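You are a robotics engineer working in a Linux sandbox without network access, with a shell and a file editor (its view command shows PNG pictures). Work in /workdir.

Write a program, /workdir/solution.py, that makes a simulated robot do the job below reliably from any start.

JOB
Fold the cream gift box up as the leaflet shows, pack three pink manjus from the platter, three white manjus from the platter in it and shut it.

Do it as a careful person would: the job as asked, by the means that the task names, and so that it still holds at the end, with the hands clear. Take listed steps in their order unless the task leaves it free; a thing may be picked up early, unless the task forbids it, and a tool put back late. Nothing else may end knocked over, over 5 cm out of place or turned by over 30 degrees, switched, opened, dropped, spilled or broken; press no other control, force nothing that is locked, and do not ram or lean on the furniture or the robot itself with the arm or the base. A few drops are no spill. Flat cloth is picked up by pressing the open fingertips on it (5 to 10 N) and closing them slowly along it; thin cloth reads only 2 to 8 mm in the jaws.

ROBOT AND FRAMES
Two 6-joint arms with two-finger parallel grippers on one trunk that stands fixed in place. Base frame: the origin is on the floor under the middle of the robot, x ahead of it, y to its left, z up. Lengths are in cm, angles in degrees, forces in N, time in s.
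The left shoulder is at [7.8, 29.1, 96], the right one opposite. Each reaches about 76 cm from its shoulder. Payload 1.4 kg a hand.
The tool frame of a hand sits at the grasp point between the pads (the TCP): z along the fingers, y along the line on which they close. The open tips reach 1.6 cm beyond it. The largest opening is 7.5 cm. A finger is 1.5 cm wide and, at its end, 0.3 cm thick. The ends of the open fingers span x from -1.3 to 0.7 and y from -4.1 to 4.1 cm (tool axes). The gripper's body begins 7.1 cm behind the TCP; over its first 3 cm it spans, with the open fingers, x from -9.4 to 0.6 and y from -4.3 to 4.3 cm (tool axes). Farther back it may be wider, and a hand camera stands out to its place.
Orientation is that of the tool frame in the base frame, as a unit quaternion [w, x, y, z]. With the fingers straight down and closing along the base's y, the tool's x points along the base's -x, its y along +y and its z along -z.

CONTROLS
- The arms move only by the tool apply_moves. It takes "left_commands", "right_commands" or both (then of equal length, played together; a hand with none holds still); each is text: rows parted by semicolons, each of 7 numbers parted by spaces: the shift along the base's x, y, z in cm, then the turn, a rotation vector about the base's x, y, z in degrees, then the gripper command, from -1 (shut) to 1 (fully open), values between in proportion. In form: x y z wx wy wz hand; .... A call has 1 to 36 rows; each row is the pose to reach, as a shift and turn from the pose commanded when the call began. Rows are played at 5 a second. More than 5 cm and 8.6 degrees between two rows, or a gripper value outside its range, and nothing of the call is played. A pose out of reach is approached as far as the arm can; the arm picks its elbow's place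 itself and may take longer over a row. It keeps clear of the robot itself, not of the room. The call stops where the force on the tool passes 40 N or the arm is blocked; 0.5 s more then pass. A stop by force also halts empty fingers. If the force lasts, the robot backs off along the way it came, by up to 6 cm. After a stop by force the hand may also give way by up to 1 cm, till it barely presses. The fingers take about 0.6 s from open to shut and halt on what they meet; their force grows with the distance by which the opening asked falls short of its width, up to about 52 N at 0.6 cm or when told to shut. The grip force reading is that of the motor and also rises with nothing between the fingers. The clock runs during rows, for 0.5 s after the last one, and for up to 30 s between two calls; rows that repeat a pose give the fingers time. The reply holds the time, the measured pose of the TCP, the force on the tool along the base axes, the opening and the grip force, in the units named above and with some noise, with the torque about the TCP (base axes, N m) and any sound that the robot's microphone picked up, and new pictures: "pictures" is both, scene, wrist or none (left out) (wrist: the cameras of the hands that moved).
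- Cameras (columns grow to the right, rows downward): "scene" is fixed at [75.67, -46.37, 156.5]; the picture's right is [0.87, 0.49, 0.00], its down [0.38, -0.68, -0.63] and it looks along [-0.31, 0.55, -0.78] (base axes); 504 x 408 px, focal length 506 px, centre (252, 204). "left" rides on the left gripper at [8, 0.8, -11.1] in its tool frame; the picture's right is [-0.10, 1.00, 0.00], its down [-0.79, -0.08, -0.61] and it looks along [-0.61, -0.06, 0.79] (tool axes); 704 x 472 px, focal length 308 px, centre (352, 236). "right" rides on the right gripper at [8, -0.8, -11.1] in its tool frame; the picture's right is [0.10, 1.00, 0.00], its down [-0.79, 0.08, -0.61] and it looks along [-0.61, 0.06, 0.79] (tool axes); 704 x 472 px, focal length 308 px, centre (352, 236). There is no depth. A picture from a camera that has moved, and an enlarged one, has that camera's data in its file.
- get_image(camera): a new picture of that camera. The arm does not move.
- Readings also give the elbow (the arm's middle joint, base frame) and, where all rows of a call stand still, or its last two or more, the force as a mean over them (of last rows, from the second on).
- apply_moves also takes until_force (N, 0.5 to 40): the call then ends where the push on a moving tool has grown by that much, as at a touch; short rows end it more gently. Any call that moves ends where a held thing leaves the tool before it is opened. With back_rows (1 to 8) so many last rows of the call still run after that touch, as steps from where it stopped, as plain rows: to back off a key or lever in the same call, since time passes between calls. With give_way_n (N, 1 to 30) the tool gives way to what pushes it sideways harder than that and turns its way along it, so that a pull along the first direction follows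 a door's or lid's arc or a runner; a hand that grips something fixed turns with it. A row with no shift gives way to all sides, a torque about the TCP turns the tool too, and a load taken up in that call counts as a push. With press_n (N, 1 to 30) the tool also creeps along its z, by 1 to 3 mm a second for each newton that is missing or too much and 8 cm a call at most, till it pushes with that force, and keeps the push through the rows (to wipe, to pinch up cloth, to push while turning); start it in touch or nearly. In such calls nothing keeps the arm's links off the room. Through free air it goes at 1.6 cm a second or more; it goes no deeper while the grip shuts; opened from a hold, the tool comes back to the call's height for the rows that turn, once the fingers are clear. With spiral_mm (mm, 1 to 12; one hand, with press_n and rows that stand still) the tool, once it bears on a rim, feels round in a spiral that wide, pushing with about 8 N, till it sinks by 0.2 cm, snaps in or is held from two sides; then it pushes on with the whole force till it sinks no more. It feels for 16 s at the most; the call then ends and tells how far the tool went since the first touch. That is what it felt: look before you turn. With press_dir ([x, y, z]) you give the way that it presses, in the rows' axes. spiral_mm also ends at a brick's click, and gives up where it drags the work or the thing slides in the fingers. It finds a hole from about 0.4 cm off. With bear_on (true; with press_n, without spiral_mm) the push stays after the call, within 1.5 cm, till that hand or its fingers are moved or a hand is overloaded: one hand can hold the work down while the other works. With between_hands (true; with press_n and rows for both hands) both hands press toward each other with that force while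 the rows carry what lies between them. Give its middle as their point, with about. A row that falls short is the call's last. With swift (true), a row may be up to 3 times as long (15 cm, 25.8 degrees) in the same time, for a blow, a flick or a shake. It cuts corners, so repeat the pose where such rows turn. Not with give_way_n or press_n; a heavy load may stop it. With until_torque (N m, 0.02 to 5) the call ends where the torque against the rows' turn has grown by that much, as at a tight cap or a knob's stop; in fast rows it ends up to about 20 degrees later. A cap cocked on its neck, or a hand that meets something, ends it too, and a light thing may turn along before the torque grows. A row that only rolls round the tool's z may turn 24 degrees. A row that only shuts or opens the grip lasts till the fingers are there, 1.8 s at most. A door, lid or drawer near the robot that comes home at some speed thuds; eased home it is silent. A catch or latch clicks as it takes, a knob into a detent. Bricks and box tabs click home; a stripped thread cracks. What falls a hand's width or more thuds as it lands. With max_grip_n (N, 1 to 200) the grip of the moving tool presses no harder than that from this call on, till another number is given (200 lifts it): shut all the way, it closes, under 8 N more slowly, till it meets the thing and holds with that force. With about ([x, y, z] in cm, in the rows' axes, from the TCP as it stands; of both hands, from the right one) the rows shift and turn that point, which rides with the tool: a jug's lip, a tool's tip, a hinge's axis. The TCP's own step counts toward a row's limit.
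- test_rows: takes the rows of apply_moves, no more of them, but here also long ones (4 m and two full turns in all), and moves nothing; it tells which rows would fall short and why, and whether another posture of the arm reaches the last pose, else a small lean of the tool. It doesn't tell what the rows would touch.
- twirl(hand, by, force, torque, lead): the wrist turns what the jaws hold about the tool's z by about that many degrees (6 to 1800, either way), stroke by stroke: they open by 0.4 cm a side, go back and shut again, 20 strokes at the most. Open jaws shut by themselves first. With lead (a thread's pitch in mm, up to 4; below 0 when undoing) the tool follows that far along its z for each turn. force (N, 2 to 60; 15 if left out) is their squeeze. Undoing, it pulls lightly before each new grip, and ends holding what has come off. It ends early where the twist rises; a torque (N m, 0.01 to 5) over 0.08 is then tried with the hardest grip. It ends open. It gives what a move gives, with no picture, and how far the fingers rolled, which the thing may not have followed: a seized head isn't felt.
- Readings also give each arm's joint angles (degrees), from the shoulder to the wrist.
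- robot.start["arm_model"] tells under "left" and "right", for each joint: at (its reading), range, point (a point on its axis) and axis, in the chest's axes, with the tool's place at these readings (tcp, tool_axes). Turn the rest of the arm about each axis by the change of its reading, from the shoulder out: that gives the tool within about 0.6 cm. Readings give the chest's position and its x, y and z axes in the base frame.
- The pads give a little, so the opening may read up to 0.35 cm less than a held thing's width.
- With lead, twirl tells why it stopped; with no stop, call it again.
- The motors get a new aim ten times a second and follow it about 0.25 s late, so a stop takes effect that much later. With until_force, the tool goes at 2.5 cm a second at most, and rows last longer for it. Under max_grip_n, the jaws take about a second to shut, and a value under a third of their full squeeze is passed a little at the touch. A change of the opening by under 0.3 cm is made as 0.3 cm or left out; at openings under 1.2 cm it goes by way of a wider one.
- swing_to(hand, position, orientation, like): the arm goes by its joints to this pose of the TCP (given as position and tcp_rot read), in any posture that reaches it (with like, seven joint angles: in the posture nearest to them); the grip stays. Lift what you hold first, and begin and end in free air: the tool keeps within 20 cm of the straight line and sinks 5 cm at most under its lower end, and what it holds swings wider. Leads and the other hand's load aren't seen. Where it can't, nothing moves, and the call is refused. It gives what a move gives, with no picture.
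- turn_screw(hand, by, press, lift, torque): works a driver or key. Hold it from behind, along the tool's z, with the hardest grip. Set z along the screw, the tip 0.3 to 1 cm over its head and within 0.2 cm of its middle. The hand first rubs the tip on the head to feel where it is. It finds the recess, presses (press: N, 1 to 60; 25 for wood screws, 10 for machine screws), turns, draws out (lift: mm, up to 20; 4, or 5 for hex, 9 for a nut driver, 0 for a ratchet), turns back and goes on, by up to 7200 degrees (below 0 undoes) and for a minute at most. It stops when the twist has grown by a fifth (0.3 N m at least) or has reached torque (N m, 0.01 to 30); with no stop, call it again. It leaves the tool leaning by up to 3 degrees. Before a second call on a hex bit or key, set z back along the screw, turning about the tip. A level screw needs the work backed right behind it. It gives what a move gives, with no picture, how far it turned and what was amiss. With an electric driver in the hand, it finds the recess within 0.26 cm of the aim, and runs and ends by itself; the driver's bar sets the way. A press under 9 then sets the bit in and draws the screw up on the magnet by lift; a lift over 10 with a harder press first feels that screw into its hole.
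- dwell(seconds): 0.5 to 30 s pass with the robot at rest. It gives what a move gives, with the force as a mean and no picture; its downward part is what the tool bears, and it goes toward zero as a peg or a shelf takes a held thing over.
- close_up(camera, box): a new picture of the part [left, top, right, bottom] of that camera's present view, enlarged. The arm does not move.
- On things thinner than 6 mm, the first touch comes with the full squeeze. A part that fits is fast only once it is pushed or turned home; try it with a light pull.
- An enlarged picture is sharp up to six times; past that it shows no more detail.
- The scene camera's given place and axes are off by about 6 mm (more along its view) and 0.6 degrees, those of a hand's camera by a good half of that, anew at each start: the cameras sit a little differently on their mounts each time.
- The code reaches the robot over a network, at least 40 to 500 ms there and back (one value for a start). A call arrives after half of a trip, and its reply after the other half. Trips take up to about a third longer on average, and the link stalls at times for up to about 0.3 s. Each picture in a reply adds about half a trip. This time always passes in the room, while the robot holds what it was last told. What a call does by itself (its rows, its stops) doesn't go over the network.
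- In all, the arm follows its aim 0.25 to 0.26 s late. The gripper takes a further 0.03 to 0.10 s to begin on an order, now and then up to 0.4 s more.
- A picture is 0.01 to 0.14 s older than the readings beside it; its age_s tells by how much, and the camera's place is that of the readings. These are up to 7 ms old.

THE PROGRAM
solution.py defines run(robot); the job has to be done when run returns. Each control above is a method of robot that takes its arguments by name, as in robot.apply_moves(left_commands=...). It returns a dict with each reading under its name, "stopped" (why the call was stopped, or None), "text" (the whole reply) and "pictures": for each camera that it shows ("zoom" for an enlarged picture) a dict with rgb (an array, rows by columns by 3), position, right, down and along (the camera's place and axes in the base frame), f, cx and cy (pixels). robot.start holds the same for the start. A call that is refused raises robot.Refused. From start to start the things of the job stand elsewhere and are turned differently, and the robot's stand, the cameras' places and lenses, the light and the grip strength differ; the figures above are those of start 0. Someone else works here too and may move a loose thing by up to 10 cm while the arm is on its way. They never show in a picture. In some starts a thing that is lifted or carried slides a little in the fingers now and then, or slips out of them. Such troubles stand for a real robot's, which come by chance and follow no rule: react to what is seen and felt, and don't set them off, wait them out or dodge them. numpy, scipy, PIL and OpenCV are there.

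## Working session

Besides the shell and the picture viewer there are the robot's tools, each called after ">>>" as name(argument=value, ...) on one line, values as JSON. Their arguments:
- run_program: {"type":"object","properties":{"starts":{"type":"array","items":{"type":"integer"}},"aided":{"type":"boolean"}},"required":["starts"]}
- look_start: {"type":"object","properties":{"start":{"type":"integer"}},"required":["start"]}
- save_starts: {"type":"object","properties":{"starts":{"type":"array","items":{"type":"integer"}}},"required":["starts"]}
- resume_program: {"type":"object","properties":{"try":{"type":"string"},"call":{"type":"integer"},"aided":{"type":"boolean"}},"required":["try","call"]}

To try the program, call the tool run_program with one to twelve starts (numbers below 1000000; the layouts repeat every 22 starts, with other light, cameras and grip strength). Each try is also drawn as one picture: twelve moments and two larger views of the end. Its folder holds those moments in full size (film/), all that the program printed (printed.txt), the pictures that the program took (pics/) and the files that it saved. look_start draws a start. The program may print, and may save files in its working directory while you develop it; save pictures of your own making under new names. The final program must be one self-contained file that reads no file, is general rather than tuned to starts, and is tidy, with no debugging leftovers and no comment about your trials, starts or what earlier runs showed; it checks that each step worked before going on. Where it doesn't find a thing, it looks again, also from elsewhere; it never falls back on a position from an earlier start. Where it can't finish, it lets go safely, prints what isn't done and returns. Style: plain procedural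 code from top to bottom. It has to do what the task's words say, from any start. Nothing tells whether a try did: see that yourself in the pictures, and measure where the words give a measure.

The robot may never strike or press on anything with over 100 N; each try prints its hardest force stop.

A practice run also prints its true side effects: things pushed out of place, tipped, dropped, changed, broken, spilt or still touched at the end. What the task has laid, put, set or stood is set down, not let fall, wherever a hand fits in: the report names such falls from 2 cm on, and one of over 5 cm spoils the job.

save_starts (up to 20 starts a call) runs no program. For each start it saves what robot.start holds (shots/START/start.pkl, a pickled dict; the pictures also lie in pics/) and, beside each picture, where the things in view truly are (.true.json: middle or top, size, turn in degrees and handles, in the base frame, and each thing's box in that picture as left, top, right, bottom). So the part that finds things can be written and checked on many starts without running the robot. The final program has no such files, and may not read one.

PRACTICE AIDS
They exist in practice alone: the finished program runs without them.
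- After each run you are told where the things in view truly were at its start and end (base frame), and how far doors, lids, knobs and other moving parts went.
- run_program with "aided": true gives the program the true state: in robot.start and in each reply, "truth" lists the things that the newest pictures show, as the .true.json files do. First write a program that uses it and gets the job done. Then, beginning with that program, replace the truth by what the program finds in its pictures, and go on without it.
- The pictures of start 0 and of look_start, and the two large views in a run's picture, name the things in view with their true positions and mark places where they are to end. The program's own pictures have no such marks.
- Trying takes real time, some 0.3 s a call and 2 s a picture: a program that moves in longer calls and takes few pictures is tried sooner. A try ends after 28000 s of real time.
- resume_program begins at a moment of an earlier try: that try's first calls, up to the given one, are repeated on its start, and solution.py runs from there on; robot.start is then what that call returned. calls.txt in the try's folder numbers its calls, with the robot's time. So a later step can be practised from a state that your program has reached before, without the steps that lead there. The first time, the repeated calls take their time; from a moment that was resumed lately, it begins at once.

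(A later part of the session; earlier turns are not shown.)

```bash
cd /workdir; cat src/1_core.py src/2_box.py
```

```text
"""Fold a mailer gift box from its flat blank, pack six manjus in it and shut it.

Lengths are in cm, angles in degrees and forces in N. The box frame has its origin on the table
under the middle of the base panel, with x to the box's right and y from its front to its lid.
"""
import re
from functools import lru_cache
from itertools import product

import numpy as np
import cv2
from scipy.ndimage import map_coordinates
from scipy.optimize import least_squares
from scipy.spatial.distance import cdist
from scipy.spatial.transform import Rotation

HANDS = ('left', 'right')
OTHER = {'left': 'right', 'right': 'left'}
SIDE = {'left': 1, 'right': -1}
TABLE = 72.0
JOINTS = [0, 1, 3, 4, 5, 6]
CHEST = np.array([0.0, 0.0, 96.0])
LAG = np.array([0.33, 0.8, 0.45, 0.35, 0.45, 0.3])
GIVE = np.degrees(1 / np.array([80.0, 80.0, 80.0, 10.0, 10.0, 10.0]))
MASSES = np.triu(np.ones((6, 6)))[:, 1:] * [0.137, 0.098, 0.044, 0.039, 0.088]
MASS_PLACES = (np.eye(6)[1:] + np.eye(6)[[2, 3, 3, 4, 5]]) / 2
TIP = np.array([0.0, 0.0, 1.6])
UP = np.array([0.0, 0.0, 1.0])
SKEW = np.cross(np.eye(3), np.eye(3)[:, None]).reshape(3, 9)
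S = {}  # all that is known of the robot and the things on the table


class Trouble(Exception):
    """A step that could not be done."""


# ---------------------------------------------------------------- geometry

def unit(v):
    v = np.array(v, float)
    return v / np.sqrt(dot(v, v))[..., None]


def dot(a, b):
    return (a * b).sum(-1)


def cross(a, b):
    return apply(skew(a), b)


def skew(v):
    return (v @ SKEW).reshape(*v.shape[:-1], 3, 3)


def apply(R, v):
    return (R @ np.asarray(v, float)[..., None])[..., 0]


def turn(v):
    """Rotation matrices of rotation vectors in degrees."""
    v = np.radians(v)
    K, a = skew(v), np.sqrt(dot(v, v) + 1e-16)[..., None, None]
    return np.eye(3) + np.sin(a) / a * K + 2 * (np.sin(a / 2) / a) ** 2 * K @ K


def rotvec(R):
    v = np.array([R[2, 1] - R[1, 2], R[0, 2] - R[2, 0], R[1, 0] - R[0, 1]]) / 2
    sine, cosine = np.sqrt(v @ v), (R[0, 0] + R[1, 1] + R[2, 2] - 1) / 2
    if cosine < -0.9:
        return np.degrees(Rotation.from_matrix(R).as_rotvec())
    return np.degrees(v * np.arctan2(sine, cosine) / max(sine, 1e-15))


def frame(z, x):
    """Tool axes from the fingers' direction and a hint for its x axis."""
    z = unit(z)
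    x = unit(x - z * dot(z, x)[..., None])
    return np.stack([x, cross(z, x), z + 0 * x], -1)


# ---------------------------------------------------------------- arm model

def chain(h, q):
    """Nominal TCP, tool axes, joint points and joint axes at one or many sets of angles."""
    m = S['arm'][h]
    R = turn(m['axis'] * (q - m['at'])[..., None])
    for j in range(1, 6):
        R[..., j, :, :] = R[..., j - 1, :, :] @ R[..., j, :, :]
    links = apply(R, np.diff(m['point'], axis=0, append=[m['tcp']]))
    ends = CHEST + m['point'][0] + np.cumsum(links, -2)
    return ends[..., 5, :], R[..., 5, :, :] @ m['axes'], ends - links, apply(R, m['axis'])


def gravity_torques(O, P, A):
    centres = MASS_PLACES @ P
    centres[..., 4, :] += 4 * O[..., 2]
    return cross(A, MASSES @ centres - MASSES.sum(1)[:, None] * P)[..., 2] * -1


def true_chain(h, q, cal=None):
    """As chain, with the joint offsets, the sag and the mounting found by calibration."""
    c = S['cal'][h] if cal is None else cal
    T, O, P, A = chain(h, q + c[0:6] + c[6:12] * gravity_torques(*chain(h, q)[1:]))
    R, pivot = turn(c[12:15]), np.array([40.0, 15.0, 72.0])
    shift = pivot + c[15:18] - R @ pivot
    return (T + O @ c[18:21]) @ R.T + shift, R @ O, P @ R.T + shift, A @ R.T


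def solve(h, p, R, q, model=true_chain, rounds=40):
    """Joint angles for a TCP pose, and how far they fall short of it."""
    lo, hi = S['arm'][h]['range']
    for _ in range(rounds):
        T, O, P, A = model(h, q)
        e = np.r_[p - T, 20 * np.radians(rotvec(R @ O.T))]
        if np.abs(e).max() < 0.005:
            break
        J = np.r_[cross(A, T - P).T, 20 * A.T]
        d = np.degrees(np.linalg.solve(J.T @ J + 0.3 * np.eye(6), J.T @ e))
        q = np.clip(q + d * min(1, 25 / np.abs(d).max()), lo + 1.5, hi - 1.5)
    return q, np.abs(e).max()


def joints(h):
    """Measured joint angles, with the play of the first joint taken off."""
    q = np.array(S['reply'][h + '_joint angles'])[JOINTS]
    q[0] -= 0.16 * np.tanh((S['sent'][h][0] - q[0]) / 0.1)
    return q


def pose(h):
    """Where the middle between the fingertips truly is, and the tool's axes."""
    T, O = true_chain(h, joints(h))[:2]
    return T + O @ TIP, O


# ---------------------------------------------------------------- motion

def begin(robot):
    S.update(robot=robot, reply=robot.start, arm={}, cal={}, mount={}, sent={}, command={}, aim={}, grip={},
             lag={}, push={}, things={}, manjus=[], angle={}, attempt=0, clicks=0, dice=np.random.default_rng(1))
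    for h in HANDS:
        m = robot.start['arm_model'][h]
        part = {k: np.array(m[k], float)[JOINTS] for k in ('at', 'point', 'axis', 'range')}
        S['arm'][h] = dict(at=part['at'], point=part['point'], axis=unit(part['axis']),
                           range=part['range'].T, tcp=np.array(m['tcp']),
                           axes=Rotation.from_matrix(np.array(m['tool_axes']).T).as_matrix())
        S['cal'][h] = CAL_MEAN.copy()
        S['grip'][h] = 7.5
        restart(h)


def restart(h):
    """Take the measured pose as the commanded one, as the robot does at a stop."""
    S['sent'][h] = np.array(S['reply'][h + '_joint angles'])[JOINTS]
    S['command'][h] = chain(h, S['sent'][h])[:2]
    S['aim'][h] = S['sent'][h].copy()
    S['lag'][h], S['push'][h] = np.zeros(6), np.zeros(3)


def call(name, **arguments):
    try:
        reply = getattr(S['robot'], name)(**arguments)
    except S['robot'].Refused as refusal:
        raise Trouble('%s was refused: %s' % (name, refusal))
    if 'left_position' in reply:
        S['reply'] = reply
    S['clicks'] += sum(heard.count('click') for heard in re.findall(r'heard.*', reply['text']))
    return reply


def aim(h):
    """The fingertip pose that the hand was last sent to."""
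    T, O = true_chain(h, S['aim'][h])[:2]
    return T + O @ TIP, O


def way(p=None, R=None, gap=None, push=None, **angle):
    """A waypoint: fingertip place, tool axes, opening and a force to exert. None keeps the last."""
    return dict(p=None if p is None else np.array(p, float), R=R, gap=gap, push=push, angle=angle)


def plan(paths, speed=3.0, spin=6.0):
    """Rows of joint angles, opening and force that lead through the waypoints of each hand."""
    rows = {h: [] for h in paths}
    last = {h: (*aim(h), S['grip'][h], S['push'][h], S['aim'][h]) for h in paths}
    for i in range(max(len(v) for v in paths.values())):
        goal, n = {}, 1
        for h, path in paths.items():
            w = path[i] if i < len(path) else way()
            goal[h] = [old if w[k] is None else w[k] for k, old in zip(('p', 'R', 'gap', 'push'), last[h])]
            n = max(n, np.linalg.norm(goal[h][0] - last[h][0]) / speed,
                    np.linalg.norm(rotvec(goal[h][1] @ last[h][1].T)) / spin,
                    np.linalg.norm(np.subtract(goal[h][3], last[h][3])) / 2.0)
        n = int(np.ceil(n - 1e-3))
        for h in paths:
            p0, R0, gap0, push0, q = last[h]
            p1, R1, gap1, push1 = goal[h]
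            for f in np.arange(1, n + 1) / n:
                R = turn(f * rotvec(R1 @ R0.T)) @ R0
                q, short = solve(h, p0 + f * (p1 - p0) - R @ TIP, R, q)
                if short > 0.3:
                    raise Trouble('the %s hand cannot reach %s' % (h, np.round(p1, 1)))
                rows[h].append((q, gap0 + f * (gap1 - gap0), push0 + f * (np.array(push1) - push0)))
            last[h] = (p1, R1, gap1, np.array(push1, float), q)
    return rows


def led(h, q, push):
    """The joint angles to ask for so that the soft joints exert a force at q."""
    T, O, P, A = chain(h, q)
    lo, hi = S['arm'][h]['range']
    torque = apply(cross(A, (T + O @ TIP)[..., None, :] - P), push) / 100
    return np.clip(q + torque * (GIVE + S['cal'][h][6:12]), lo + 1.1, hi - 1.1)


def play(rows, hold=0, **options):
    """Send planned rows, leading each joint by its friction and by the force it is to exert."""
    rows = {h: r + r[-1:] * hold for h, r in rows.items()}
    for first in range(0, len(next(iter(rows.values()))), 36):
        commands, states = {}, {}
        for h in rows:
            (p0, R0), last, lag = S['command'][h], S['aim'][h], S['lag'][h]
            lines, states[h] = [], []
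            for q, gap, push in rows[h][first:first + 36]:
                last, lag = q, np.clip(lag + 4 * (q - last), -LAG, LAG)
                sent = led(h, q, push) + lag
                p, R = chain(h, sent)[:2]
                states[h].append(dict(sent=sent, aim=q, lag=lag, grip=gap, push=push, command=(p, R)))
                row = *(p - p0), *rotvec(R @ R0.T), np.clip(gap / 3.75 - 1, -1, 1)
                lines.append(' '.join('%.3f' % v for v in row))
            commands[h + '_commands'] = '; '.join(lines)
        reply = call('apply_moves', pictures='none', **commands, **options)
        short = re.search(r'out of reach[^:]*: rows? (\d+)', reply['text'])
        for h in rows:
            for key, value in states[h][int(short.group(1)) - 1 if short else -1].items():
                S[key][h] = value
            if reply['stopped']:
                restart(h)
        if reply['stopped'] or short:
            raise Trouble('the move ended early: %s' % (reply['stopped'] or 'out of reach'))


def move(speed=3.0, spin=6.0, hold=0, options=None, **paths):
    """Lead one hand or both through waypoints, at so many cm and degrees a row."""
    paths = {h: w if isinstance(w, list) else [w] for h, w in paths.items()}
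    play(plan(paths, speed, spin), hold, **(options or {}))


def miss(h):
    """How far the fingertips are from where they were sent."""
    return aim(h)[0] - pose(h)[0]


def settle(h, within=0.25):
    """Take out what friction has left of a free hand's error."""
    p, R = aim(h)
    for _ in range(3):
        error = p - pose(h)[0]
        if np.linalg.norm(error) < within or np.linalg.norm(error) > 1.5:
            return
        move(hold=1, **{h: way(aim(h)[0] + 0.7 * error, R)})


# ---------------------------------------------------------------- calibration
# joint offsets, sag per N m, base turn and shift, tool shift, camera turn and shift
CAL_MEAN = np.r_[np.zeros(6), 0, 0.05, 0.03, 0.52, 0.6, 0, 0, -0.9, 0, 0, 0, 0.3, np.zeros(9)]
CAL_SPREAD = np.r_[1, 1, 1, 1.5, 1.5, 4, 1e-3, 0.02, 0.04, 0.1, 0.3, 1e-3, [0.6] * 3, [0.8] * 3, [0.1] * 3, [0.35] * 3, [0.35] * 3]


def camera_pose(h, q, cal=None):
    c = S['cal'][h] if cal is None else cal
    T, O = true_chain(h, q, c)[:2]
    R, t = S['mount'][h]
    return O @ turn(c[21:24]) @ R, T + O @ (t + c[24:27])


# ---------------------------------------------------------------- the box

def mirror(outline):
    return [(-x, y) for x, y in outline][::-1]


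WALL = [(10.15, -7.35), (15.2, -7.35), (15.2, 7.35), (10.15, 7.35)]
BACK_EAR = [(10.45, 7.35), (15.0, 7.35), (15.0, 11.25), (14.0, 13.2), (10.45, 13.2)]
FRONT_EAR = [(x, -y) for x, y in BACK_EAR][::-1]
WING = [(9.75, 13.35), (10.55, 13.65), (11.75, 14.55), (13.05, 16.3), (13.95, 18.15), (13.95, 24.75), (9.75, 26.35)]
TAB = [(3.95, -18.22), (3.95, -18.52), (7.2, -18.52), (7.2, -18.22), (9.55, -18.22), (9.85, -13.44)]
SLOT = [(3.75, -7.15), (7.4, -7.15), (7.4, -6.69), (3.75, -6.69)]
# The flat blank: parent, a point on the crease, its axis and the outline of the base, the right and left sides,
# their back and front ears, the front wall, wall top and inner wall, the back wall, the lid, its wings and its flap.
PANELS = {
    'base': (None, (0, 7.65), (-1, 0), [(-10.15, -7.65), (10.15, -7.65), (10.15, 7.65), (-10.15, 7.65)]),
    'rs': ('base', (10.15, 0), (0, -1), WALL),
    'ls': ('base', (-10.15, 0), (0, 1), mirror(WALL)),
    'rbe': ('rs', (0, 7.33), (1, 0), BACK_EAR),
    'lbe': ('ls', (0, 7.33), (1, 0), mirror(BACK_EAR)),
    'rfe': ('rs', (0, -7.33), (-1, 0), FRONT_EAR),
    'lfe': ('ls', (0, -7.33), (-1, 0), mirror(FRONT_EAR)),
    'fw': ('base', (0, -7.65), (-1, 0), [(-10.25, -12.75), (10.25, -12.75), (10.25, -7.65), (-10.25, -7.65)]),
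    'wt': ('fw', (0, -12.75), (-1, 0), [(-9.85, -13.44), (9.85, -13.44), (9.85, -12.75), (-9.85, -12.75)]),
    'iw': ('wt', (0, -13.44), (-1, 0), mirror(TAB) + TAB),
    'bw': ('base', (0, 7.65), (1, 0), [(-10.15, 7.65), (10.15, 7.65), (10.15, 12.78), (-10.15, 12.78)]),
    'l': ('bw', (0, 12.78), (1, 0), [(-9.75, 12.78), (9.75, 12.78), (9.75, 27.1), (-9.75, 27.1)]),
    'rlw': ('l', (9.75, 0), (0, -1), WING),
    'llw': ('l', (-9.75, 0), (0, 1), mirror(WING)),
    'lf': ('l', (0, 27.1), (1, 0), [(-9.2, 27.1), (9.2, 27.1), (8.05, 31.35), (-8.05, 31.35)]),
}
TITLES = {'rs': 'right side', 'ls': 'left side', 'rbe': 'right back ear', 'lbe': 'left back ear',
          'rfe': 'right front ear', 'lfe': 'left front ear', 'rlw': 'right wing', 'llw': 'left wing', 'lf': 'tuck flap'}
MIDDLES = {name: np.r_[(np.min(v[3], 0) + np.max(v[3], 0)) / 2, 0.15] for name, v in PANELS.items()}
HALVES = np.array([np.r_[np.ptp(v[3], axis=0) / 2, 0.15] for v in PANELS.values()])


def panel_poses(angle):
    """For each panel, the turn and shift that take its flat place to its folded one (box frame)."""
    poses = {}
    for name, (parent, point, axis, _) in PANELS.items():
        R, t = poses.get(parent, (np.eye(3), np.zeros(3)))
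        hinge, Rh = np.array([*point, 0.15]), turn(np.array([*axis, 0.0]) * angle.get(name, 0.0))
        poses[name] = R @ Rh, t + R @ (hinge - Rh @ hinge)
    return poses


def on_panel(name, x, y, **changes):
    """A point in the middle of the card and the panel's axes, in the base frame."""
    R, t = panel_poses({**S['angle'], **changes})[name]
    o, B = S['box']
    return o + B @ (R @ [x, y, 0.15] + t), B @ R


def W(x, y, z):
    """A point of the box frame in the base frame."""
    return S['box'][0] + V(x, y, z)


def V(x, y, z):
    """A direction of the box frame in the base frame."""
    return apply(S['box'][1], [x, y, z])


def leaning(z, camera):
    """Tool axes from the directions of the fingers and of the camera's side, in the box frame."""
    return frame(V(*z), V(*camera))


def touching(R, edge, normal, outward, depth):
    """Fingertip place at which the shut fingers, reaching over a panel's edge by depth, touch its face."""
    tips = np.array([(x, y, 0) for x in (0.6, -0.55) for y in (0.22, -0.22)]) @ R.T
    rays = np.array([(x, y, -1) for x in (0, -0.9) for y in (0.175, -0.175)]) @ R.T
    sunk = -depth - (tips @ outward).min()
    length = np.clip(-(tips @ outward + sunk) / np.maximum(rays @ outward, 1e-3), 0, 4)
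    corners = np.r_[tips, tips + length[:, None] * rays]
    first = corners[np.argmax(corners @ normal)]
    return edge + sunk * outward - (0.15 + first @ normal) * normal
```

```bash
cd /workdir; cat src/3_room.py
```

```text
# ---------------------------------------------------------------- the hand as balls (x, [y,] z, radius in tool axes)
FINGER = np.array([(0.45, 1.45, 0.11), (-0.4, 1.45, 0.11), (0.3, 0, 0.25), (-1.7, 0, 0.25), (0.25, -1.3, 0.37),
                   (-1.3, -1.3, 0.37), (-2.8, -1.3, 0.37), (0, -3, 0.7), (-2, -3, 0.7), (-3.9, -3, 0.7),
                   (-0.5, -5.9, 1.2), (-2.5, -5.5, 1.2), (-4.5, -5.1, 1.2), (-6.5, -5.7, 1.1), (-8.5, -6.2, 1.0)])
HAND = np.array([(x, s * r, z, r) for s in (1, -1) for x, z, r in FINGER]
                + [(x, y, -8.2, 1.3) for x in (-0.5, -3, -5.7, -8.3) for y in (-3.2, -1.1, 1.1, 3.2)]
                + [(-4.4, 0, z, 3.0) for z in (-11, -14, -17, -20)] + [(-7.8, 0, -10.3, 1.4)]
                + [(x, y, -8.2, 1.0) for x in (-1.5, -7.3) for y in (-4.7, 4.7)]
                + [(x, 0, -12.3, 0.8) for x in (0, 2, 4, 6)] + [(8.7, 0, -12.2, 1.9)])
ON_FINGER = np.arange(len(HAND) + 6) < 2 * len(FINGER)
SLIDE = np.outer(np.sign(HAND[:, 1]) * (1 * ON_FINGER[:-6] - (np.abs(HAND[:, 1]) > 4.5)), [0, 0.5, 0])
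MARGIN = np.r_[np.where(HAND[:, 2] < -10.5, 1.0, 1.8), [1.0] * 6]
RADII = np.r_[HAND[:, 3], 3.8, 4.0, 4.5, 4.5, 5, 5]
BULK = [10, 14, 25, 29, 30, 33, 42, 45, 47, 49, 56, 59, 60, 61, 63]


def balls(h, q, gap, model=true_chain):
    """Centres of the balls that make up the hand and the forearm."""
    T, O, P, _ = model(h, q)
    local = HAND[:, :3] + np.asarray(gap)[..., None, None] * SLIDE
    wrist, z = P[..., 4, :], O[..., 2]
    motor = wrist + 2 * unit(cross(z, cross(wrist - P[..., 5, :], z)))
    forearm = P[..., 3:4, :] + np.linspace(0, 1, 5)[:, None] * (P[..., 2:3, :] - P[..., 3:4, :])
    return np.concatenate([T[..., None, :] + local @ O.swapaxes(-1, -2), motor[..., None, :], forearm], -2)


def box_distance(points, half):
    d = np.maximum(np.abs(points) - half, 0)
    return np.sqrt(dot(d, d))


# ---------------------------------------------------------------- finding room
BAR = np.array([(4, 0, 83.9), (12, 42, 2.4)])
WHY = [0]  #D


def radial(h, p):
    return unit((p - [6, SIDE[h] * 30, 0]) * [1, 1, 0])


def tool(h, p, pitch, side=0, roll=0):
    """Tool axes pitched away from the shoulder, leant sideways and rolled."""
    r = radial(h, p)
    return turn(side * r) @ turn(-pitch * cross(UP, r)) @ frame(-UP, -r) @ turn(np.multiply.outer(roll, UP))


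def rough_posture(h, p, R):
    """Joint angles for fingertip poses by the arm's plain geometry, or None where it is too short."""
    wrist, z = p + R @ [-4.4, 0, -18.3], R[..., 2]
    r = radial(h, wrist)
    across = cross(UP, r)
    link = unit(z - across * dot(z, across)[..., None])
    d = wrist - 7.4 * link - [6, SIDE[h] * 30, 96] - 2 * r
    cosine = (dot(d, d) - 26.4 ** 2 - 25.2 ** 2) / (2 * 26.4 * 25.2)
    if np.abs(cosine).max() > 0.985:
        return None
    bend = np.arccos(cosine)
    shoulder = np.arctan2(dot(d, r), d[..., 2]) - np.arctan2(25.2 * np.sin(bend), 26.4 + 25.2 * cosine)
    pitch = np.arctan2(dot(link, r), link[..., 2]) % (2 * np.pi)
    axis = cross(link, across)
    q = np.stack([-SIDE[h] * np.arctan2(r[..., 1], r[..., 0]), shoulder, bend + 0.24, pitch - shoulder - bend - 0.24,
                  np.arccos(-SIDE[h] * dot(z, across)),
                  -SIDE[h] * np.arctan2(dot(R[..., 1], axis), -dot(R[..., 0], axis))], -1)
    return np.degrees(q) - S['cal'][h][:6]


def posture(h, p, R, spare=5.0):
    """Joint angles for fingertip poses, or None where one of them is out of reach."""
    lo, hi = S['arm'][h]['range']
    q = rough_posture(h, p, R)
    if q is None or np.any(q < lo - 5) or np.any(q > hi + 5):
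        return None
    T, O = true_chain(h, q)[:2]
    q = rough_posture(h, 2 * p - T - O @ TIP, R @ O.swapaxes(-1, -2) @ R)
    return q if q is not None and np.all(q > lo + spare) and np.all(q < hi - spare) else None


@lru_cache(maxsize=512)
def slabs(angles):
    """Axes and middles of the panels in the box frame."""
    poses = panel_poses(dict(angles))
    return np.array([R for R, _ in poses.values()]), np.array([t + R @ MIDDLES[k] for k, (R, t) in poses.items()])


def clearance(h, q, gap, angles=({},), touch=(), push=None):
    """The room that the arm has to the robot, the table and the things on it at each posture; and its balls."""
    true, asked = balls(h, q, gap), balls(h, q if push is None else led(h, q, push), gap, chain)
    free = {False: -RADII, True: 99 * ON_FINGER - RADII}
    room = {'robot': np.minimum(box_distance(asked - BAR[0], BAR[1]) - MARGIN, box_distance(true - BAR[0], BAR[1]) - 0.5) - RADII,
            'post': (box_distance(asked - [6, SIDE[h] * 30, 91], [1.5, 1.5, 5]) - 5.2 - RADII)[:, :-2],
            'table': true[..., 2] - TABLE + free['table' in touch]}
    for name, (centre, axes, half) in S['things'].items():
        room[name] = box_distance((true - centre) @ axes, half) + free[name in touch]
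    if S['manjus']:
        d = true[:, :, None] - np.array([m['at'] for m in S['manjus']])
        beside = np.maximum(np.hypot(d[..., 0], d[..., 1]) - 0.9, 0)
        room['manjus'] = np.hypot(beside, d[..., 2]).min(-1) - 1.4 - RADII
    room = {name: r.min(-1) for name, r in room.items()}
    if 'box' in S:
        o, B = S['box']
        R, t = map(np.array, zip(*[slabs(tuple({**S['angle'], **angle}.items())) for angle in angles]))
        away = box_distance((((true - o) @ B)[:, None] - t[:, :, None]) @ R, HALVES[:, None]) - RADII
        flat = (R[..., 2, 2] > 0.99) & (t[..., 2] < 0.5) & ('table' in touch)
        away += 99 * (flat | [name in touch for name in PANELS])[..., None] * ON_FINGER
        room.update(zip(PANELS, away.min(-1).T))
    WHY[0] = min((r.min(), k) for k, r in room.items())  #D
    return np.min(list(room.values()), 0), np.array([true, asked])


def apart(a, b, some=slice(None)):
    """The room between two arms, for each posture of the second."""
    a, b, r = a[:, :, some], b[:, :, some], RADII[some]
    gaps = [(cdist(b[i].reshape(-1, 3), a[i].reshape(-1, 3)) - np.tile(r, a.shape[1])).min(1) for i in (0, 1)]
    return (np.minimum(gaps[0] - 0.7, gaps[1] - 1.5).reshape(-1, len(r)) - r).min(1)


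def rate(h, path, touch):
    """The least room along a path, and the balls that the arm fills on it."""
    q = posture(h, np.array([w['p'] for w in path]), np.array([w['R'] for w in path]))
    if q is None:
        return -99.0, None
    push = np.array([np.zeros(3) if w['push'] is None else w['push'] for w in path])
    room, filled = clearance(h, q, [w['gap'] for w in path], [w['angle'] for w in path], touch, push)
    return room.min(), filled


def ranked(options, enough=1.5, keep=200):
    """Options (cost, hand, path, what may be touched) that have room, best first by room less cost."""
    found = []
    for cost, h, path, touch in sorted(options, key=lambda o: o[0]):
        room, filled = rate(h, path, touch)
        if room > -0.3:
            cost += 0.5 * min(S['attempt'], 2) * S['dice'].random()
            found.append(dict(cost=cost, hand=h, path=path, room=min(room, enough), balls=filled))
            found[-1]['why'] = WHY[0]  #D
        if len(found) >= keep:
            break
    return sorted(found, key=lambda o: o['cost'] - o['room'])


def choose(options, what):
    found = ranked(options)
    if not found:
        raise Trouble('no room to ' + what)
    debug(what, found[0])  #D
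    return found[0]


def choose_pair(options, helpers, what, extra=lambda a, b: 0.0):
    """The best working path together with a place for the other hand."""
    best, support = (-99.0,), {}
    for a in ranked(options):
        h = OTHER[a['hand']]
        if h not in support:
            support[h] = ranked(helpers(h), keep=600)
        if a['room'] - a['cost'] <= best[0] or not support[h]:
            continue
        bounds = apart(a['balls'][:, ::-3], np.stack([b['balls'][:, -2] for b in support[h]], 1), BULK)
        for b, bound in zip(support[h], bounds):
            room, cost = min(a['room'], b['room']), a['cost'] + b['cost']
            if bound > -0.3 and min(room, bound) - cost > best[0] and min(room, bound) - cost - extra(a, b) > best[0]:
                room = min(room, apart(a['balls'], b['balls'][:, -3:]).min())
                if room > -0.3:
                    best = max(best, (room - cost - extra(a, b), a, b), key=lambda o: o[0])
    if len(best) == 1:
        raise Trouble('no room to ' + what)
    debug(what, *best[1:])  #D
    return best[1:]


def joint_rows(h, stops, gap):
    """Rows that lead through the given joint angles."""
    rows = []
    for a, b in zip(stops, stops[1:]):
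        marks = [chain(h, a + f * (b - a)) for f in np.linspace(0, 1, 5)]
        steps = max(max(np.linalg.norm(u[0] - v[0]) / 3.0, np.linalg.norm(rotvec(u[1] @ v[1].T)) / 6.0)
                    for u, v in zip(marks, marks[1:]))
        n = max(1, int(np.ceil(4 * steps)))
        rows += [(a + f * (b - a), gap, np.zeros(3)) for f in np.arange(1, n + 1) / n]
    return rows


def exact(h, p, R):
    q = posture(h, p, R, spare=2.0)
    if q is not None:
        q, short = solve(h, p - R @ TIP, R, q)
        if short < 0.1:
            return q
    return None


def travel(h, p, R, gap=None, check=None):
    """Bring a hand through free air to a fingertip pose, with a check shortly before it is there."""
    gap = S['grip'][h] if gap is None else gap
    start, goal, k = S['aim'][h], exact(h, p, R), OTHER[h]
    if goal is None:
        raise Trouble('the %s hand cannot reach %s' % (h, np.round(p, 1)))
    other = clearance(k, S['aim'][k][None], S['grip'][k], push=S['push'][k])[1]

    def raised(point, axes, height):
        rise = max(0.0, TABLE + height - point[2])
        found = (exact(h, point + rise * UP - back * rise * radial(h, point), axes) for back in (0.0, 0.5, 1.0))
        return [q for q in found if q is not None][:1]

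    best = -99.0, None
    for via, height in product(([], [exact(h, *parked(h))]), (0, 8, 12, 17, 23)):
        rows = joint_rows(h, [start] + raised(*aim(h), height) + via + raised(p, R, height) + [goal], gap)
        room, filled = clearance(h, np.array([start] + [row[0] for row in rows]), gap)
        room, steps = np.minimum(room, apart(other, filled)), 0.4 * np.arange(len(room))
        score = (room - np.minimum(2.0, np.minimum(room[0] + steps, room[-1] + steps[::-1]))).min()
        best = max(best, (score, rows), key=lambda o: o[0])
        if score > -0.2:
            break
    if best[0] < -0.2: print('   travel score', h, round(best[0], 1))  #D
    rows = best[1]
    if check:
        T, O = true_chain(h, np.array([row[0] for row in rows]))[:2]
        far = max(1, np.sum(np.linalg.norm(T + O @ TIP - p, axis=1) > 5))
        play({h: rows[:far]})
        check()
        rows = rows[far:]
    play({h: rows})


def parked(h):
    p = np.array([28.0, 48.0 if h == 'left' else -32.0, 88.0])
    return p, tool(h, p, 15)


def park(*hands):
    for h in hands:
        if np.linalg.norm(aim(h)[0] - parked(h)[0]) > 1:
            travel(h, *parked(h))


def withdraw():
    """Stop pushing, let go of the card and take both hands away, the higher one first."""
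    for h in sorted(HANDS, key=lambda h: -pose(h)[0][2]):
        p, R = pose(h)
        gap = S['reply'][h + '_finger_gap']
        steps = [way(p, R, gap + 1.5 if 0.2 < gap < 2 else gap, np.zeros(3)), way(), way()]
        if p[2] < TABLE + 14:
            steps.append(way(p - 3 * R[:, 2] + 2 * UP))
        for step in (lambda: move(speed=1.0, **{h: steps}), lambda: park(h)):
            try:
                step()
            except Trouble as trouble:
                print('While withdrawing: %s' % trouble)
```

```bash
cd /workdir; cat src/5_fold.py
```

```text
# ---------------------------------------------------------------- holding the box and working on it

def persist(what, done, step, hinges, tries=5):
    """Repeat a step, each time a little differently, until a look at the box shows that it has worked."""
    for attempt in range(tries + 1):
        if done():
            return
        if attempt == tries:
            raise Trouble('could not ' + what)
        S['attempt'] = attempt
        try:
            step()
        except Trouble as trouble:
            print('Trying to %s: %s' % (what, trouble))
            withdraw()
        S['attempt'] = 0
        look(*hinges)


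def angle(name):
    return S['angle'].get(name, 0.0)


def finger(R, toward, point, gap, push, **state):
    """A waypoint that puts the tip of one finger, the one that lies in the direction given, at a point."""
    return way(point - np.sign(R[:, 1] @ toward) * gap / 2 * R[:, 1], R, gap, push, **state)


def holds(spots, path, force, states=()):
    """Ways for a hand to press the card down at one of the spots while the path is played."""
    strongest = max((w['push'] * [1, 1, 0] for w in path if w['push'] is not None), key=np.linalg.norm)
    states = [w['angle'] for w, v in zip(path, path[1:] + [way()]) if w['angle'] != v['angle']] + list(states)
    moments = [way(push=-force * UP, **state) for state in states] + [way(push=-force * UP - 0.7 * strongest)]

    def helpers(h):
        options = []
        for (x, y, extra), pitch, side in product(spots, (-15, 0, 15, 25, 35, 45), range(-30, 31, 15)):
            p = W(x, y, 0.3)
            for roll in range(-90, 91, 45):
                R = tool(h, p, pitch, side, roll)
                cost = extra + abs(pitch) / 60 + abs(side) / 40 + abs(roll) / 300
                path = [dict(w, p=p, R=R, gap=0.0) for w in moments] + [way(p - 2.5 * R[:, 2], R, 0.0)]
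                options.append((cost, h, path, ('table',)))
        return options
    return helpers


def in_line(a, b):
    """The cost of holding beside the line of the working hand's push."""
    w = max((w for w in a['path'] if w['push'] is not None), key=lambda w: np.linalg.norm(w['push'][:2]))
    return abs(cross(w['p'] - b['path'][0]['p'], w['push'])[2]) / 40


def take_places(options, spots, what, force, extra=in_line, states=()):
    """Choose a path, hold the box down with the other hand and go to the path's beginning."""
    a, b = choose_pair(options, holds(spots, options[0][2], force, states), what, extra)
    h, w = b['hand'], b['path'][0]
    travel(h, w['p'] - 2.5 * w['R'][:, 2], w['R'], 0.0, confirm_box)
    move(speed=0.7, **{h: [way(w['p'] + 0.4 * UP), way(w['p'], push=w['push'])]})
    if pose(h)[0][2] > TABLE + 1.5:
        raise Trouble('the holding hand has met something')
    travel(a['hand'], *[a['path'][0][key] for key in ('p', 'R', 'gap')])
    return a, b


def work(a, b, path, speed=1.0, hold=0):
    """Play a path while the other hand presses and takes up most of the sideways force."""
    load = b['path'][0]['push']
    counter = [way(push=None if w['push'] is None else load - 0.7 * w['push'] * [1, 1, 0]) for w in path]
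    move(speed=speed, hold=hold, **{a['hand']: path, b['hand']: counter})
    if np.linalg.norm(miss(a['hand'])) > 3:
        raise Trouble('the %s hand is held up' % a['hand'])


def trimmed(a, b, w):
    """Go to a waypoint, adding to the push what the hand's error shows to be missing."""
    h = a['hand']
    for _ in range(5):
        work(a, b, [dict(w, push=w['push'] + a.setdefault('trim', np.zeros(3)))], 0.6)
        T, O, P, A = chain(h, S['aim'][h])
        J = np.radians(cross(A, T + O @ TIP - P))
        trim = a['trim'] + 0.7 * np.linalg.solve(0.573 * J.T @ (GIVE[:, None] * J), miss(h))
        a['trim'] = trim * min(1, 8 / max(np.linalg.norm(trim), 1e-6))
        if np.linalg.norm(miss(h)) < 0.45:
            break


def back_off(a, b, path):
    """Let the panel spring back along the given waypoints, and lift the hand."""
    path = [dict(w, push=np.zeros(3)) for w in path]
    work(a, b, path + [way(path[-1]['p'] + 3.5 * UP)])


def release(h):
    p, R = aim(h)
    move(speed=1.0, **{h: [way(push=np.zeros(3)), way(p - 2.5 * R[:, 2])]})


def leave(a, b):
    release(b['hand'])
    park(a['hand'], b['hand'])


# ---------------------------------------------------------------- moving the box

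def side_grips():
    """Ways to take the box by a standing side."""
    options = []
    for h, (name, sx), y, camera, lean in product(HANDS, (('ls', -1), ('rs', 1)), (-4, 0, 3, 5.5), (-1, 1), (0, 0.3, 0.6)):
        if angle(name) > 60:
            R = leaning((0, lean, -1), (0, camera, 0))
            p = on_panel(name, sx * 13.2, y)[0]
            path = [way(p - 4 * R[:, 2], R, 4.0), way(p, R, 4.0), way(p, R, 0.0)]
            options.append((abs(y - 3) / 10 + 2 * lean, h, path, (name,)))
    return options


def base_presses():
    """Ways to drag the box with both open fingertips on its base."""
    options = []
    for h, x, y, pitch, roll in product(HANDS, (-4, 0, 4), (-3, 3), (0, 15, 30, 45), (0, -45, 45)):
        p = W(x, y, 0.3)
        R = tool(h, p, pitch) if pitch else tool(h, p, 0, 0, roll)
        if not (pitch and roll):
            path = [way(p - 3 * R[:, 2], R, 7.0), way(p + 0.4 * UP, R, 7.0), way(p, R, 7.0, -9 * UP)]
            options.append((3 + pitch / 40 + abs(x) / 10, h, path, ('table',)))
    return options


def carry(goal):
    """Slide the box to another place and bearing."""
    o, B = now = S['box']
    spin = goal[1] @ B.T
    options, found = side_grips() + base_presses(), []
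    for cost, h, path, touch in options:
        end = [dict(w, p=goal[0] + spin @ (w['p'] - o), R=spin @ w['R']) for w in path[::-1]]
        S['box'] = goal
        room = rate(h, end, touch)[0]
        S['box'] = now
        if room > 0:
            found.append((cost + max(0, 1.5 - room), h, path, touch))
    a = choose(found, 'move the box')
    h, path = a['hand'], a['path']
    end = [dict(w, p=goal[0] + spin @ (w['p'] - o), R=spin @ w['R']) for w in path[::-1]]
    travel(h, path[0]['p'], path[0]['R'], path[0]['gap'], confirm_box)
    move(speed=1.0, hold=3, options=dict(max_grip_n=200), **{h: path[1:]})
    move(speed=1.0, spin=3, hold=1, **{h: dict(end[0], p=end[0]['p'] + 0.2 * UP * (end[0]['gap'] == 0))}); show('moved', [h])  #S
    S['box'] = goal
    move(speed=1.0, **{h: [dict(end[1], push=np.zeros(3)), way(), way(), end[2]]})
    park(h)


def reach_of(box):
    """The table coordinates of all corners of the card, were the box at the given place."""
    poses = panel_poses(S['angle'])
    corners = np.concatenate([np.c_[PANELS[k][3], np.zeros(len(PANELS[k][3]))] @ R.T + t for k, (R, t) in poses.items()])
    return (box[0] + corners @ box[1].T) @ S['table']


def bring(u, v, tolerance=1.5):
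    """Get the box square on the table, as near to the given place as the other things allow."""
    T = S['table']
    corners = reach_of((np.zeros(3), T))
    u = min(u, (S['things']['platter'][0] @ T)[0] - S['things']['platter'][2][0] - corners[:, 0].max() - 1.5)
    v = min(max(v, S['front'] - corners[:, 1].min()), S['back'] - corners[:, 1].max())
    goal = T @ [u, v, TABLE], T

    def there():
        return np.linalg.norm(S['box'][0] - goal[0]) < tolerance and abs(rotvec(S['box'][1] @ T.T)[2]) < 3 * tolerance

    persist('move the box', there, lambda: carry(goal), ('ls', 'rs') if angle('wt') < 60 else ())


# ---------------------------------------------------------------- folding

def brush(name, x, y, outward, states, camera, tilt, lift, squeeze, follow=0.0, lean=0.0):
    """Waypoints that raise a flat panel by the grip of one pad on its edge."""
    edge, P0 = on_panel(name, x, y)
    out = P0 @ [*outward, 0]
    along = cross(UP, out)
    R0 = frame(-UP - 0.07 * out + tilt * along, camera * along)
    path = [finger(R0, out, edge + d * out + (z - 0.15) * UP, 6.5, -down * UP - inward * out)
            for d, z, down, inward in ((1.2, 2.5, 0, 0), (1.1, 0.5, 0, 0), (0.9, 0, 2.5, 0), (0, 0, 2.5, squeeze))]
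    for i, state in enumerate(states):
        edge, P = on_panel(name, x, y, **state)
        R = turn(follow * rotvec(P @ P0.T)) @ turn(lean * i / len(states) * along) @ R0
        push = P @ [-squeeze * outward[0], -squeeze * outward[1], lift * min(1, (i + 1) / 3)]
        path.append(finger(R, out, edge - 0.15 * P[:, 2], 6.5, push, **state))
    return path + [way(path[-1]['p'] + 1.5 * out, R, 6.5, np.zeros(3), **state)]


def scoop(name, x, y, outward, states, forces, squeeze, camera, tilt, deep=1.5, gap=3.8):
    """Waypoints that push a raised panel over: with a pad behind its edge, past the upright with the tip on its face."""
    out, path = V(*outward, 0), []
    along = cross(UP, out)
    for state, force in zip(states, forces):
        edge, P = on_panel(name, x, y, **state)
        r, t = P @ [*outward, 0], P[:, 2]
        slope = np.degrees(np.arctan2(r @ UP, r @ out))
        lean = np.interp(slope, [35, 90], [0.2, 0.07])
        depth = np.interp(slope, [30, 70], [deep - 0.55, deep])
        point = edge - 0.15 * t - depth * (unit(UP + lean * out) if slope < 90 else r)
        point[2] = max(point[2], TABLE)
        push = force * t - np.interp(slope, [25, 70], [squeeze, 0]) * r
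        R = frame(-UP - lean * out + tilt * along, camera * along)
        path.append(finger(R, out, point, np.interp(slope, [25, 75], [6.5, gap]), push, **state))
    first = path[0]
    low = -1.5 * UP * (first['p'][2] < TABLE + 0.8)
    before = dict(first, p=first['p'] + 1.2 * out, push=low)
    above = dict(before, p=before['p'] + (deep + 2) * UP, push=np.zeros(3))
    return [above, before, dict(first, push=first['push'] * [1, 1, 0] + low)] + path


def overbend(rest):
    """How far a crease has to be bent, and held, to spring back to the given angle."""
    return 10 + rest / 0.66


# Points on a panel's edge, its outward direction, places to hold the card, and the force that its crease takes.
FOLDS = {'ls': ([(-15.2, y) for y in range(-6, 7, 2)], (-1, 0), list(product((3, 6), (-5, -2.5, 0, 2.5, 5))), 3.8),
         'rs': ([(15.2, y) for y in range(-6, 7, 2)], (1, 0), list(product((-3, -6), (-5, -2.5, 0, 2.5, 5))), 3.8),
         'llw': ([(-13.95, y) for y in (19, 21, 23)], (-1, 0), list(product((2, 4.5, 7), (15.5, 17.5, 19.5))), 4.8),
         'rlw': ([(13.95, y) for y in (19, 21, 23)], (1, 0), list(product((-2, -4.5, -7), (15.5, 17.5, 19.5))), 4.8),
         'lf': ([(x, 31.35) for x in (-6, -3, 0, 3, 6)], (0, 1), list(product((-6, -3, 0, 3, 6), (17.5, 19))), 4.5)}


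def fold_up(name, last):
    """Raise a side, a wing or the flap from the table and bend it to the given angle."""
    points, outward, spots, force = FOLDS[name]
    now, side = angle(name), name in ('ls', 'rs')
    first = max(now, 10)
    angles = np.linspace(first, last, max(4, int(last - first) // 9))
    forces = force * np.interp(angles, [first, first + 13, max(100, first + 14), 162], [0.2, 0.8, 0.9, 1.6])
    if side:
        forces = forces + np.interp(angles, [128, 145], [0, 2.5]) if last > 100 else np.ones(len(angles))
    lift = force * (1, 1.15, 0.9, 1.3, 1)[S['attempt']]
    touch = ('table', name) + (name[0] + 'fe', name[0] + 'be') * side
    options = []
    for h, point, camera, tilt in product(HANDS, points, (-1, 1), (0, -0.1, 0.1, -0.2, 0.2)):
        path = scoop(name, *point, outward, [{name: a} for a in angles], forces, 1.4 * force, camera, tilt)
        if now < 6:
            states = [{name: a} for a in range(5, 36, 5)]
            path = brush(name, *point, outward, states, camera, tilt, lift, 2.1 * max(lift, 4.5)) + path[1:]
        options.append((abs(tilt) * 10 + side * (abs(point[1]) / 12 + (SIDE[h] == outward[0])), h, path, touch))
    a, b = take_places(options, [(x, y, 0) for x, y in spots], 'fold the ' + TITLES[name], 16.0)
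    path = a['path']
    if now < 6:
        work(a, b, path[1:4], 0.6)
        work(a, b, path[4:11], 1.5, 12); show('up', [a['hand']])  #S
        work(a, b, path[11:12])
        path = path[11:]
    work(a, b, path[1:], hold=1); show('over', [a['hand']])  #S
    if last > 100:
        call('dwell', seconds=8)
    back_off(a, b, path[-2:len(path) * 4 // 9:-1])
    S['angle'][name] = 0.66 * (last - 10) if last > 100 else 85
    leave(a, b)


def fold_ear(name, last):
    """Swing an ear round its upright crease with the shut fingers."""
    sx, sy, wall = (1 if name[0] == 'r' else -1), (1 if name[1] == 'b' else -1), name[0] + 's'
    now, first = angle(wall), angle(name)
    angles = np.r_[first - 22, np.linspace(first, last, 11)]
    raised = min(90, now + 8)
    leans = np.interp(angles, [first, first + 30, max(95, first + 31), 150], [now, raised, raised, min(now, 72)])
    states = [{name: a, wall: s} for a, s in zip(angles, leans)]
    radii = np.interp(angles, [30, 90], [4.9, 4.3])
    places = [on_panel(name, sx * 15.0, sy * (7.33 + r), **state) for r, state in zip(radii, states)]
    options = []
    for h, pitch, side in product(HANDS, range(-20, 31, 10), range(-24, 25, 12)):
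        R = tool(h, places[6][0], pitch, side)
        slant = np.degrees(np.arccos(-R[:, 2] @ places[6][1][:, 0] * sx))
        for roll, follow in product(range(-100, 101, 25), (0, 0.5, 1)):
            rolls = roll - sx * sy * follow * (np.maximum(angles, first) - (first + last) / 2)
            axes = R @ turn(np.outer(rolls, UP))
            if np.abs(rolls).max() > 115 or posture(h, np.array([places[0][0], places[6][0]]), axes[[0, 6]]) is None:
                continue
            path, levers = [], []
            for i, (state, (edge, P), Ri) in enumerate(zip(states, places, axes)):
                p = touching(Ri, edge, P[:, 2], sx * P[:, 0], 2.7)
                p[2] = max(p[2], TABLE + 1.1)
                path.append(way(p, Ri, 0.0, 1.3 * min(i / 4, 1) * P[:, 2], **state))
                levers.append((edge - p) @ P[:, 2] + 1.5 * max(0, sy * P[:, 1] @ Ri[:, 0]) * (i < 5))
            cost = slant / 40 + 2 * max(levers[1:5]) + 0.8 * max(levers[5:]) + follow / 4 + (SIDE[h] == sx) / 4
            options.append((cost, h, [dict(path[0], p=path[0]['p'] + 3.5 * UP)] + path, (name, wall, 'table')))
    if not options:
        raise Trouble('the ear is out of reach')
    spots = [(-sx * x, -sy * y, max(0, abs(y) - 5) / 15) for x in (0, 5.5) for y in (-10.5, -4.5, 0, 4.5, 10.5)]
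    a, b = take_places(options, spots, 'fold the ' + TITLES[name], 10.0, lambda a, b: 0.0)
    path = a['path']
    work(a, b, path[1:8])
    work(a, b, path[8:], hold=1); show('over', [a['hand']])  #S
    call('dwell', seconds=7)
    back_off(a, b, [w for w in path[:0:-1] if w['angle'][name] > 0.6 * last - 25])
    S['angle'][name] = 0.6 * last
    leave(a, b)


def set_crease(name, fold, last, least, most):
    """Fold a panel, further each time, until it stays at the least angle."""
    tried = []

    def step():
        short = least + 3 - angle(name) if tried and angle(name) > least - 25 else 0
        tried.append(min(most, (tried or [last])[-1] + short / 0.66))
        fold(name, tried[-1])

    hinges = (name, name[0] + 's') if fold is fold_ear else (name,)
    persist('fold the ' + TITLES[name], lambda: angle(name) >= least, step, hinges)


def lift_front():
    """Raise the front strip a little by its side edge."""
    states = [dict(fw=a, wt=0.15 * a, iw=0.15 * a) for a in (1, 2.5, 5, 8, 12, 16, 20, 24, 28, 32)]
    options = []
    for h, sx, camera, follow in product(HANDS, (-1, 1), (-1, 1), (0, 0.3, 0.6)):
        path = brush('iw', sx * 9.72, -15.5, (sx, 0), states, camera, 0, 1.5, 9.0, follow, 10)
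        path.append(dict(path[-1], p=path[-1]['p'] + 3 * UP))
        options.append(((SIDE[h] == sx) + 1 - follow, h, path, ('table', 'iw', 'wt', 'fw')))
    a, b = take_places(options, list(product((-4, -2, 0, 2, 4), (-6.5, -5, -3), [0])), 'lift the front', 23.0)
    work(a, b, a['path'][1:4], 0.6)
    work(a, b, a['path'][4:-2], 1.5); show('up', [a['hand']])  #S
    call('dwell', seconds=4)
    work(a, b, a['path'][-2:])
    S['angle']['fw'] = 12
    leave(a, b)


def raise_front():
    angles = np.linspace(angle('fw'), 86, 9)
    bends = np.interp(angles, [angles[0], angles[0] + 30], [0, 6])
    states = [dict(fw=a, wt=angle('wt') + b, iw=angle('iw') + b) for a, b in zip(angles, bends)]
    options = [(abs(x) / 12 + abs(tilt) * 5, h, scoop('iw', x, -18.22, (0, -1), states, [1.7] * 9, 2.0, camera, tilt, 2.0, 6.5),
                ('table', 'iw', 'wt', 'fw'))
               for h, x, camera, tilt in product(HANDS, (-2.5, 0, 2.5), (-1, 1), (0, -0.15, 0.15))]
    spots = [(x, y, max(0, y) / 5) for x in (-6, -3, 0, 3, 6) for y in (-1, 1.5, 4)]
    a, b = take_places(options, spots, 'raise the front', 14.0)
    work(a, b, a['path'][1:], hold=1); show('over', [a['hand']])  #S
    call('dwell', seconds=3)
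    back_off(a, b, a['path'][-2:4:-1])
    S['angle']['fw'] = 48
    leave(a, b)


# Front wall, wall top, inner wall and push on the way over the ears.
ROLL = [(85, 6, 6, 1.5), (87, 14, 11, 2), (87, 30, 13, 2.5), (87, 46, 13, 3), (88, 60, 14, 4), (88, 62, 25, 6),
        (88, 58, 42, 7), (88, 54, 59, 8), (88, 52, 75, 8), (89, 52, 90, 8), (89, 56, 100, 8)]


def roll_front():
    """Roll the front strip over the ears, pinch it and slide it down till its tabs click into the base."""
    inward, options = V(0, 1, 0), []
    fw, wt, iw = angle('fw'), angle('wt'), angle('iw')
    states = [(fw - 10, wt, iw, 0), (fw, wt, iw, 0), ((fw + 86) / 2, wt + 3, iw + 3, 1)]
    states += [(87, wt + 4, iw + 4, 1.5)] * (wt + iw > 8) + [s for s in ROLL if s[1] + s[2] > wt + iw + 3]
    for h, x, camera, tilt, lean in product(HANDS, (-2.5, 0, 2.5), (-1, 1), (0, -0.15, 0.15), (0.1, 0.2)):
        path = []
        for fw, wt, iw, force in states:
            R = leaning((tilt, lean * np.interp(wt + iw, [100, 150], [1, 0]), -1), (camera, 0, 0))
            state = dict(fw=fw, wt=wt, iw=iw)
            point, P = on_panel('iw', x, -17.34, **state)
            point = point - 0.15 * P[:, 2] - np.interp(wt + iw, [0, 12, 76, 92], [0.55, 0.3, 0.22, 0]) * inward
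            wall = on_panel('fw', x, -12.75, **state)[0] - 0.15 * inward
            span = (point - wall) @ R[:, 1] * np.sign(R[:, 1] @ inward) + np.interp(wt + iw, [70, 100], [0.8, 0])
            push = force * P[:, 2] * ([1, 1, 1] if wt + iw < 90 else UP)
            path.append(finger(R, inward, point, np.clip(span, 0, 7.5) * (wt > 10), push, **state))
        path.insert(0, dict(path[0], p=path[0]['p'] + 3 * UP))
        options.append((abs(x) / 12 + abs(tilt) * 5 + (0.2 - lean) * 3, h, path, ('iw', 'wt', 'fw', 'rfe', 'lfe')))
    spots = [(x, y, max(0, y - 2) / 5) for x in (-6, -3, 0, 3, 6) for y in (2, 4, 5.5)]
    swing = [dict(fw=93, wt=min(total, 60), iw=max(0, total - 60) + 13) for total in range(10, 110, 10)]
    a, b = take_places(options, spots, 'roll the front', 16.0, lambda a, b: 0.0, swing)
    h, path = a['hand'], a['path']
    work(a, b, path[1:4])
    for w in path[4:]:
        trimmed(a, b, w)
    show('rolled', [h])  #D
    S['clicks'] = 0
    move(hold=5, options=dict(max_grip_n=200), **{h: way(gap=0.0, push=np.zeros(3))})
    move(hold=3, **{h: way(push=4 * UP)}); show('pull', [h])  #S
    move(**{h: way(push=np.zeros(3))})
    pinched = S['reply'][h + '_finger_gap'] < 1.2
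    if pinched:
        S['angle'].update(fw=90, wt=80, iw=100, rs=90, ls=90, rfe=90, lfe=90)
        release(b['hand'])
        park(b['hand'])
        move(hold=3, options=dict(max_grip_n=18), **{h: way(gap=0.0)})
        for force in (10, 17, 24, 28):
            if S['clicks'] < 2:
                move(hold=2, **{h: way(push=-force * UP)}); show('down', [h])  #S
    opening = S['reply'][h + '_finger_gap'] + 2.2
    move(speed=0.7, **{h: [way(push=np.zeros(3)), way(gap=min(opening, 7.5)), way(), way(), way(aim(h)[0] + 6 * UP)]})
    if not pinched:
        release(b['hand'])
    park(h, b['hand'])


def tilt_tray(last):
    """Crease the back wall by tipping the tray over it while the lid lies on the table."""
    states = [dict(base=a, bw=a) for a in np.linspace(0, last, 6)]
    options = []
    for h, sx, y, lean, flip in product(HANDS, (-1, 1), (-3, 0, 3), (0, 0.2, 0.4, 0.6, 0.8), (-1, 1)):
        name, toward = 'ls' if sx < 0 else 'rs', unit([-sx, lean, 0])
        G = frame(toward, flip * cross(UP, toward))
        places = [on_panel(name, sx * 12.6, y, **state) for state in states]
        path = [way(p, P @ G, 0.0, -3 * UP * (i > 0), **states[i]) for i, (p, P) in enumerate(places)]
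        opened = [dict(path[0], p=path[0]['p'] - back * path[0]['R'][:, 2], gap=4.0) for back in (5, 0)]
        options.append((abs(y) / 6 + abs(lean - 0.4), h, opened + path, (name,)))
    a = choose(options, 'crease the back wall')
    h, path = a['hand'], a['path']
    travel(h, path[0]['p'], path[0]['R'], 4.0, confirm_box)
    move(speed=1.0, hold=3, options=dict(max_grip_n=200), **{h: path[1:3]})
    move(speed=1.0, spin=3, **{h: path[3:]})
    call('dwell', seconds=6)
    move(speed=1.0, spin=3, hold=1, **{h: path[-2:1:-1]})
    move(speed=1.0, **{h: [path[1], way(), way(), path[0]]})
    S['angle']['bw'] = 0.42 * last
    park(h)


def fold_tray():
    """Steps 2 to 6 of the leaflet: the sides, the ears and the double front wall."""
    if not ranked(side_reach(), keep=1):
        bring(16, 36)
    set_crease('ls', fold_up, 144, 76, 150)
    bring(18, 36)
    set_crease('rs', fold_up, 144, 76, 150)
    bring(19.5, 38)
    for name in ('lfe', 'rfe', 'lbe', 'rbe'):
        set_crease(name, fold_ear, 156, 86, 166)
    for name in ('ls', 'rs'):
        persist('straighten the ' + TITLES[name], lambda: angle(name) > 77,
                lambda: fold_up(name, 144 if S['attempt'] > 1 else 93), (name,))
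    persist('raise the front wall', lambda: angle('fw') > 35,
            lambda: raise_front() if angle('fw') > 6 else lift_front(), ('fw',))
    persist('lock the front wall', lambda: angle('fw') > 82 and angle('wt') + angle('iw') > 168,
            roll_front, ('fw', 'wt', 'iw'))


def side_reach():
    """Ways to reach the edge of the left side where the blank lies."""
    return [(0, 'left', brush('ls', -15.2, 0, (-1, 0), [{'ls': 30}], camera, 0, 4, 9), ('table', 'ls', 'lfe', 'lbe'))
            for camera in (-1, 1)]


def fold_lid():
    """Steps 7 and 8 of the leaflet: the back wall, the wings and the tuck flap."""
    bring(9.5, 28)
    set_crease('lf', fold_up, 113, 58, 120)
    for name in ('rlw', 'llw'):
        set_crease(name, fold_up, 151, 88, 164)
    bring(20, 32)
    persist('raise the back wall', lambda: angle('bw') > 15, lambda: tilt_tray(60), ('bw',))
```

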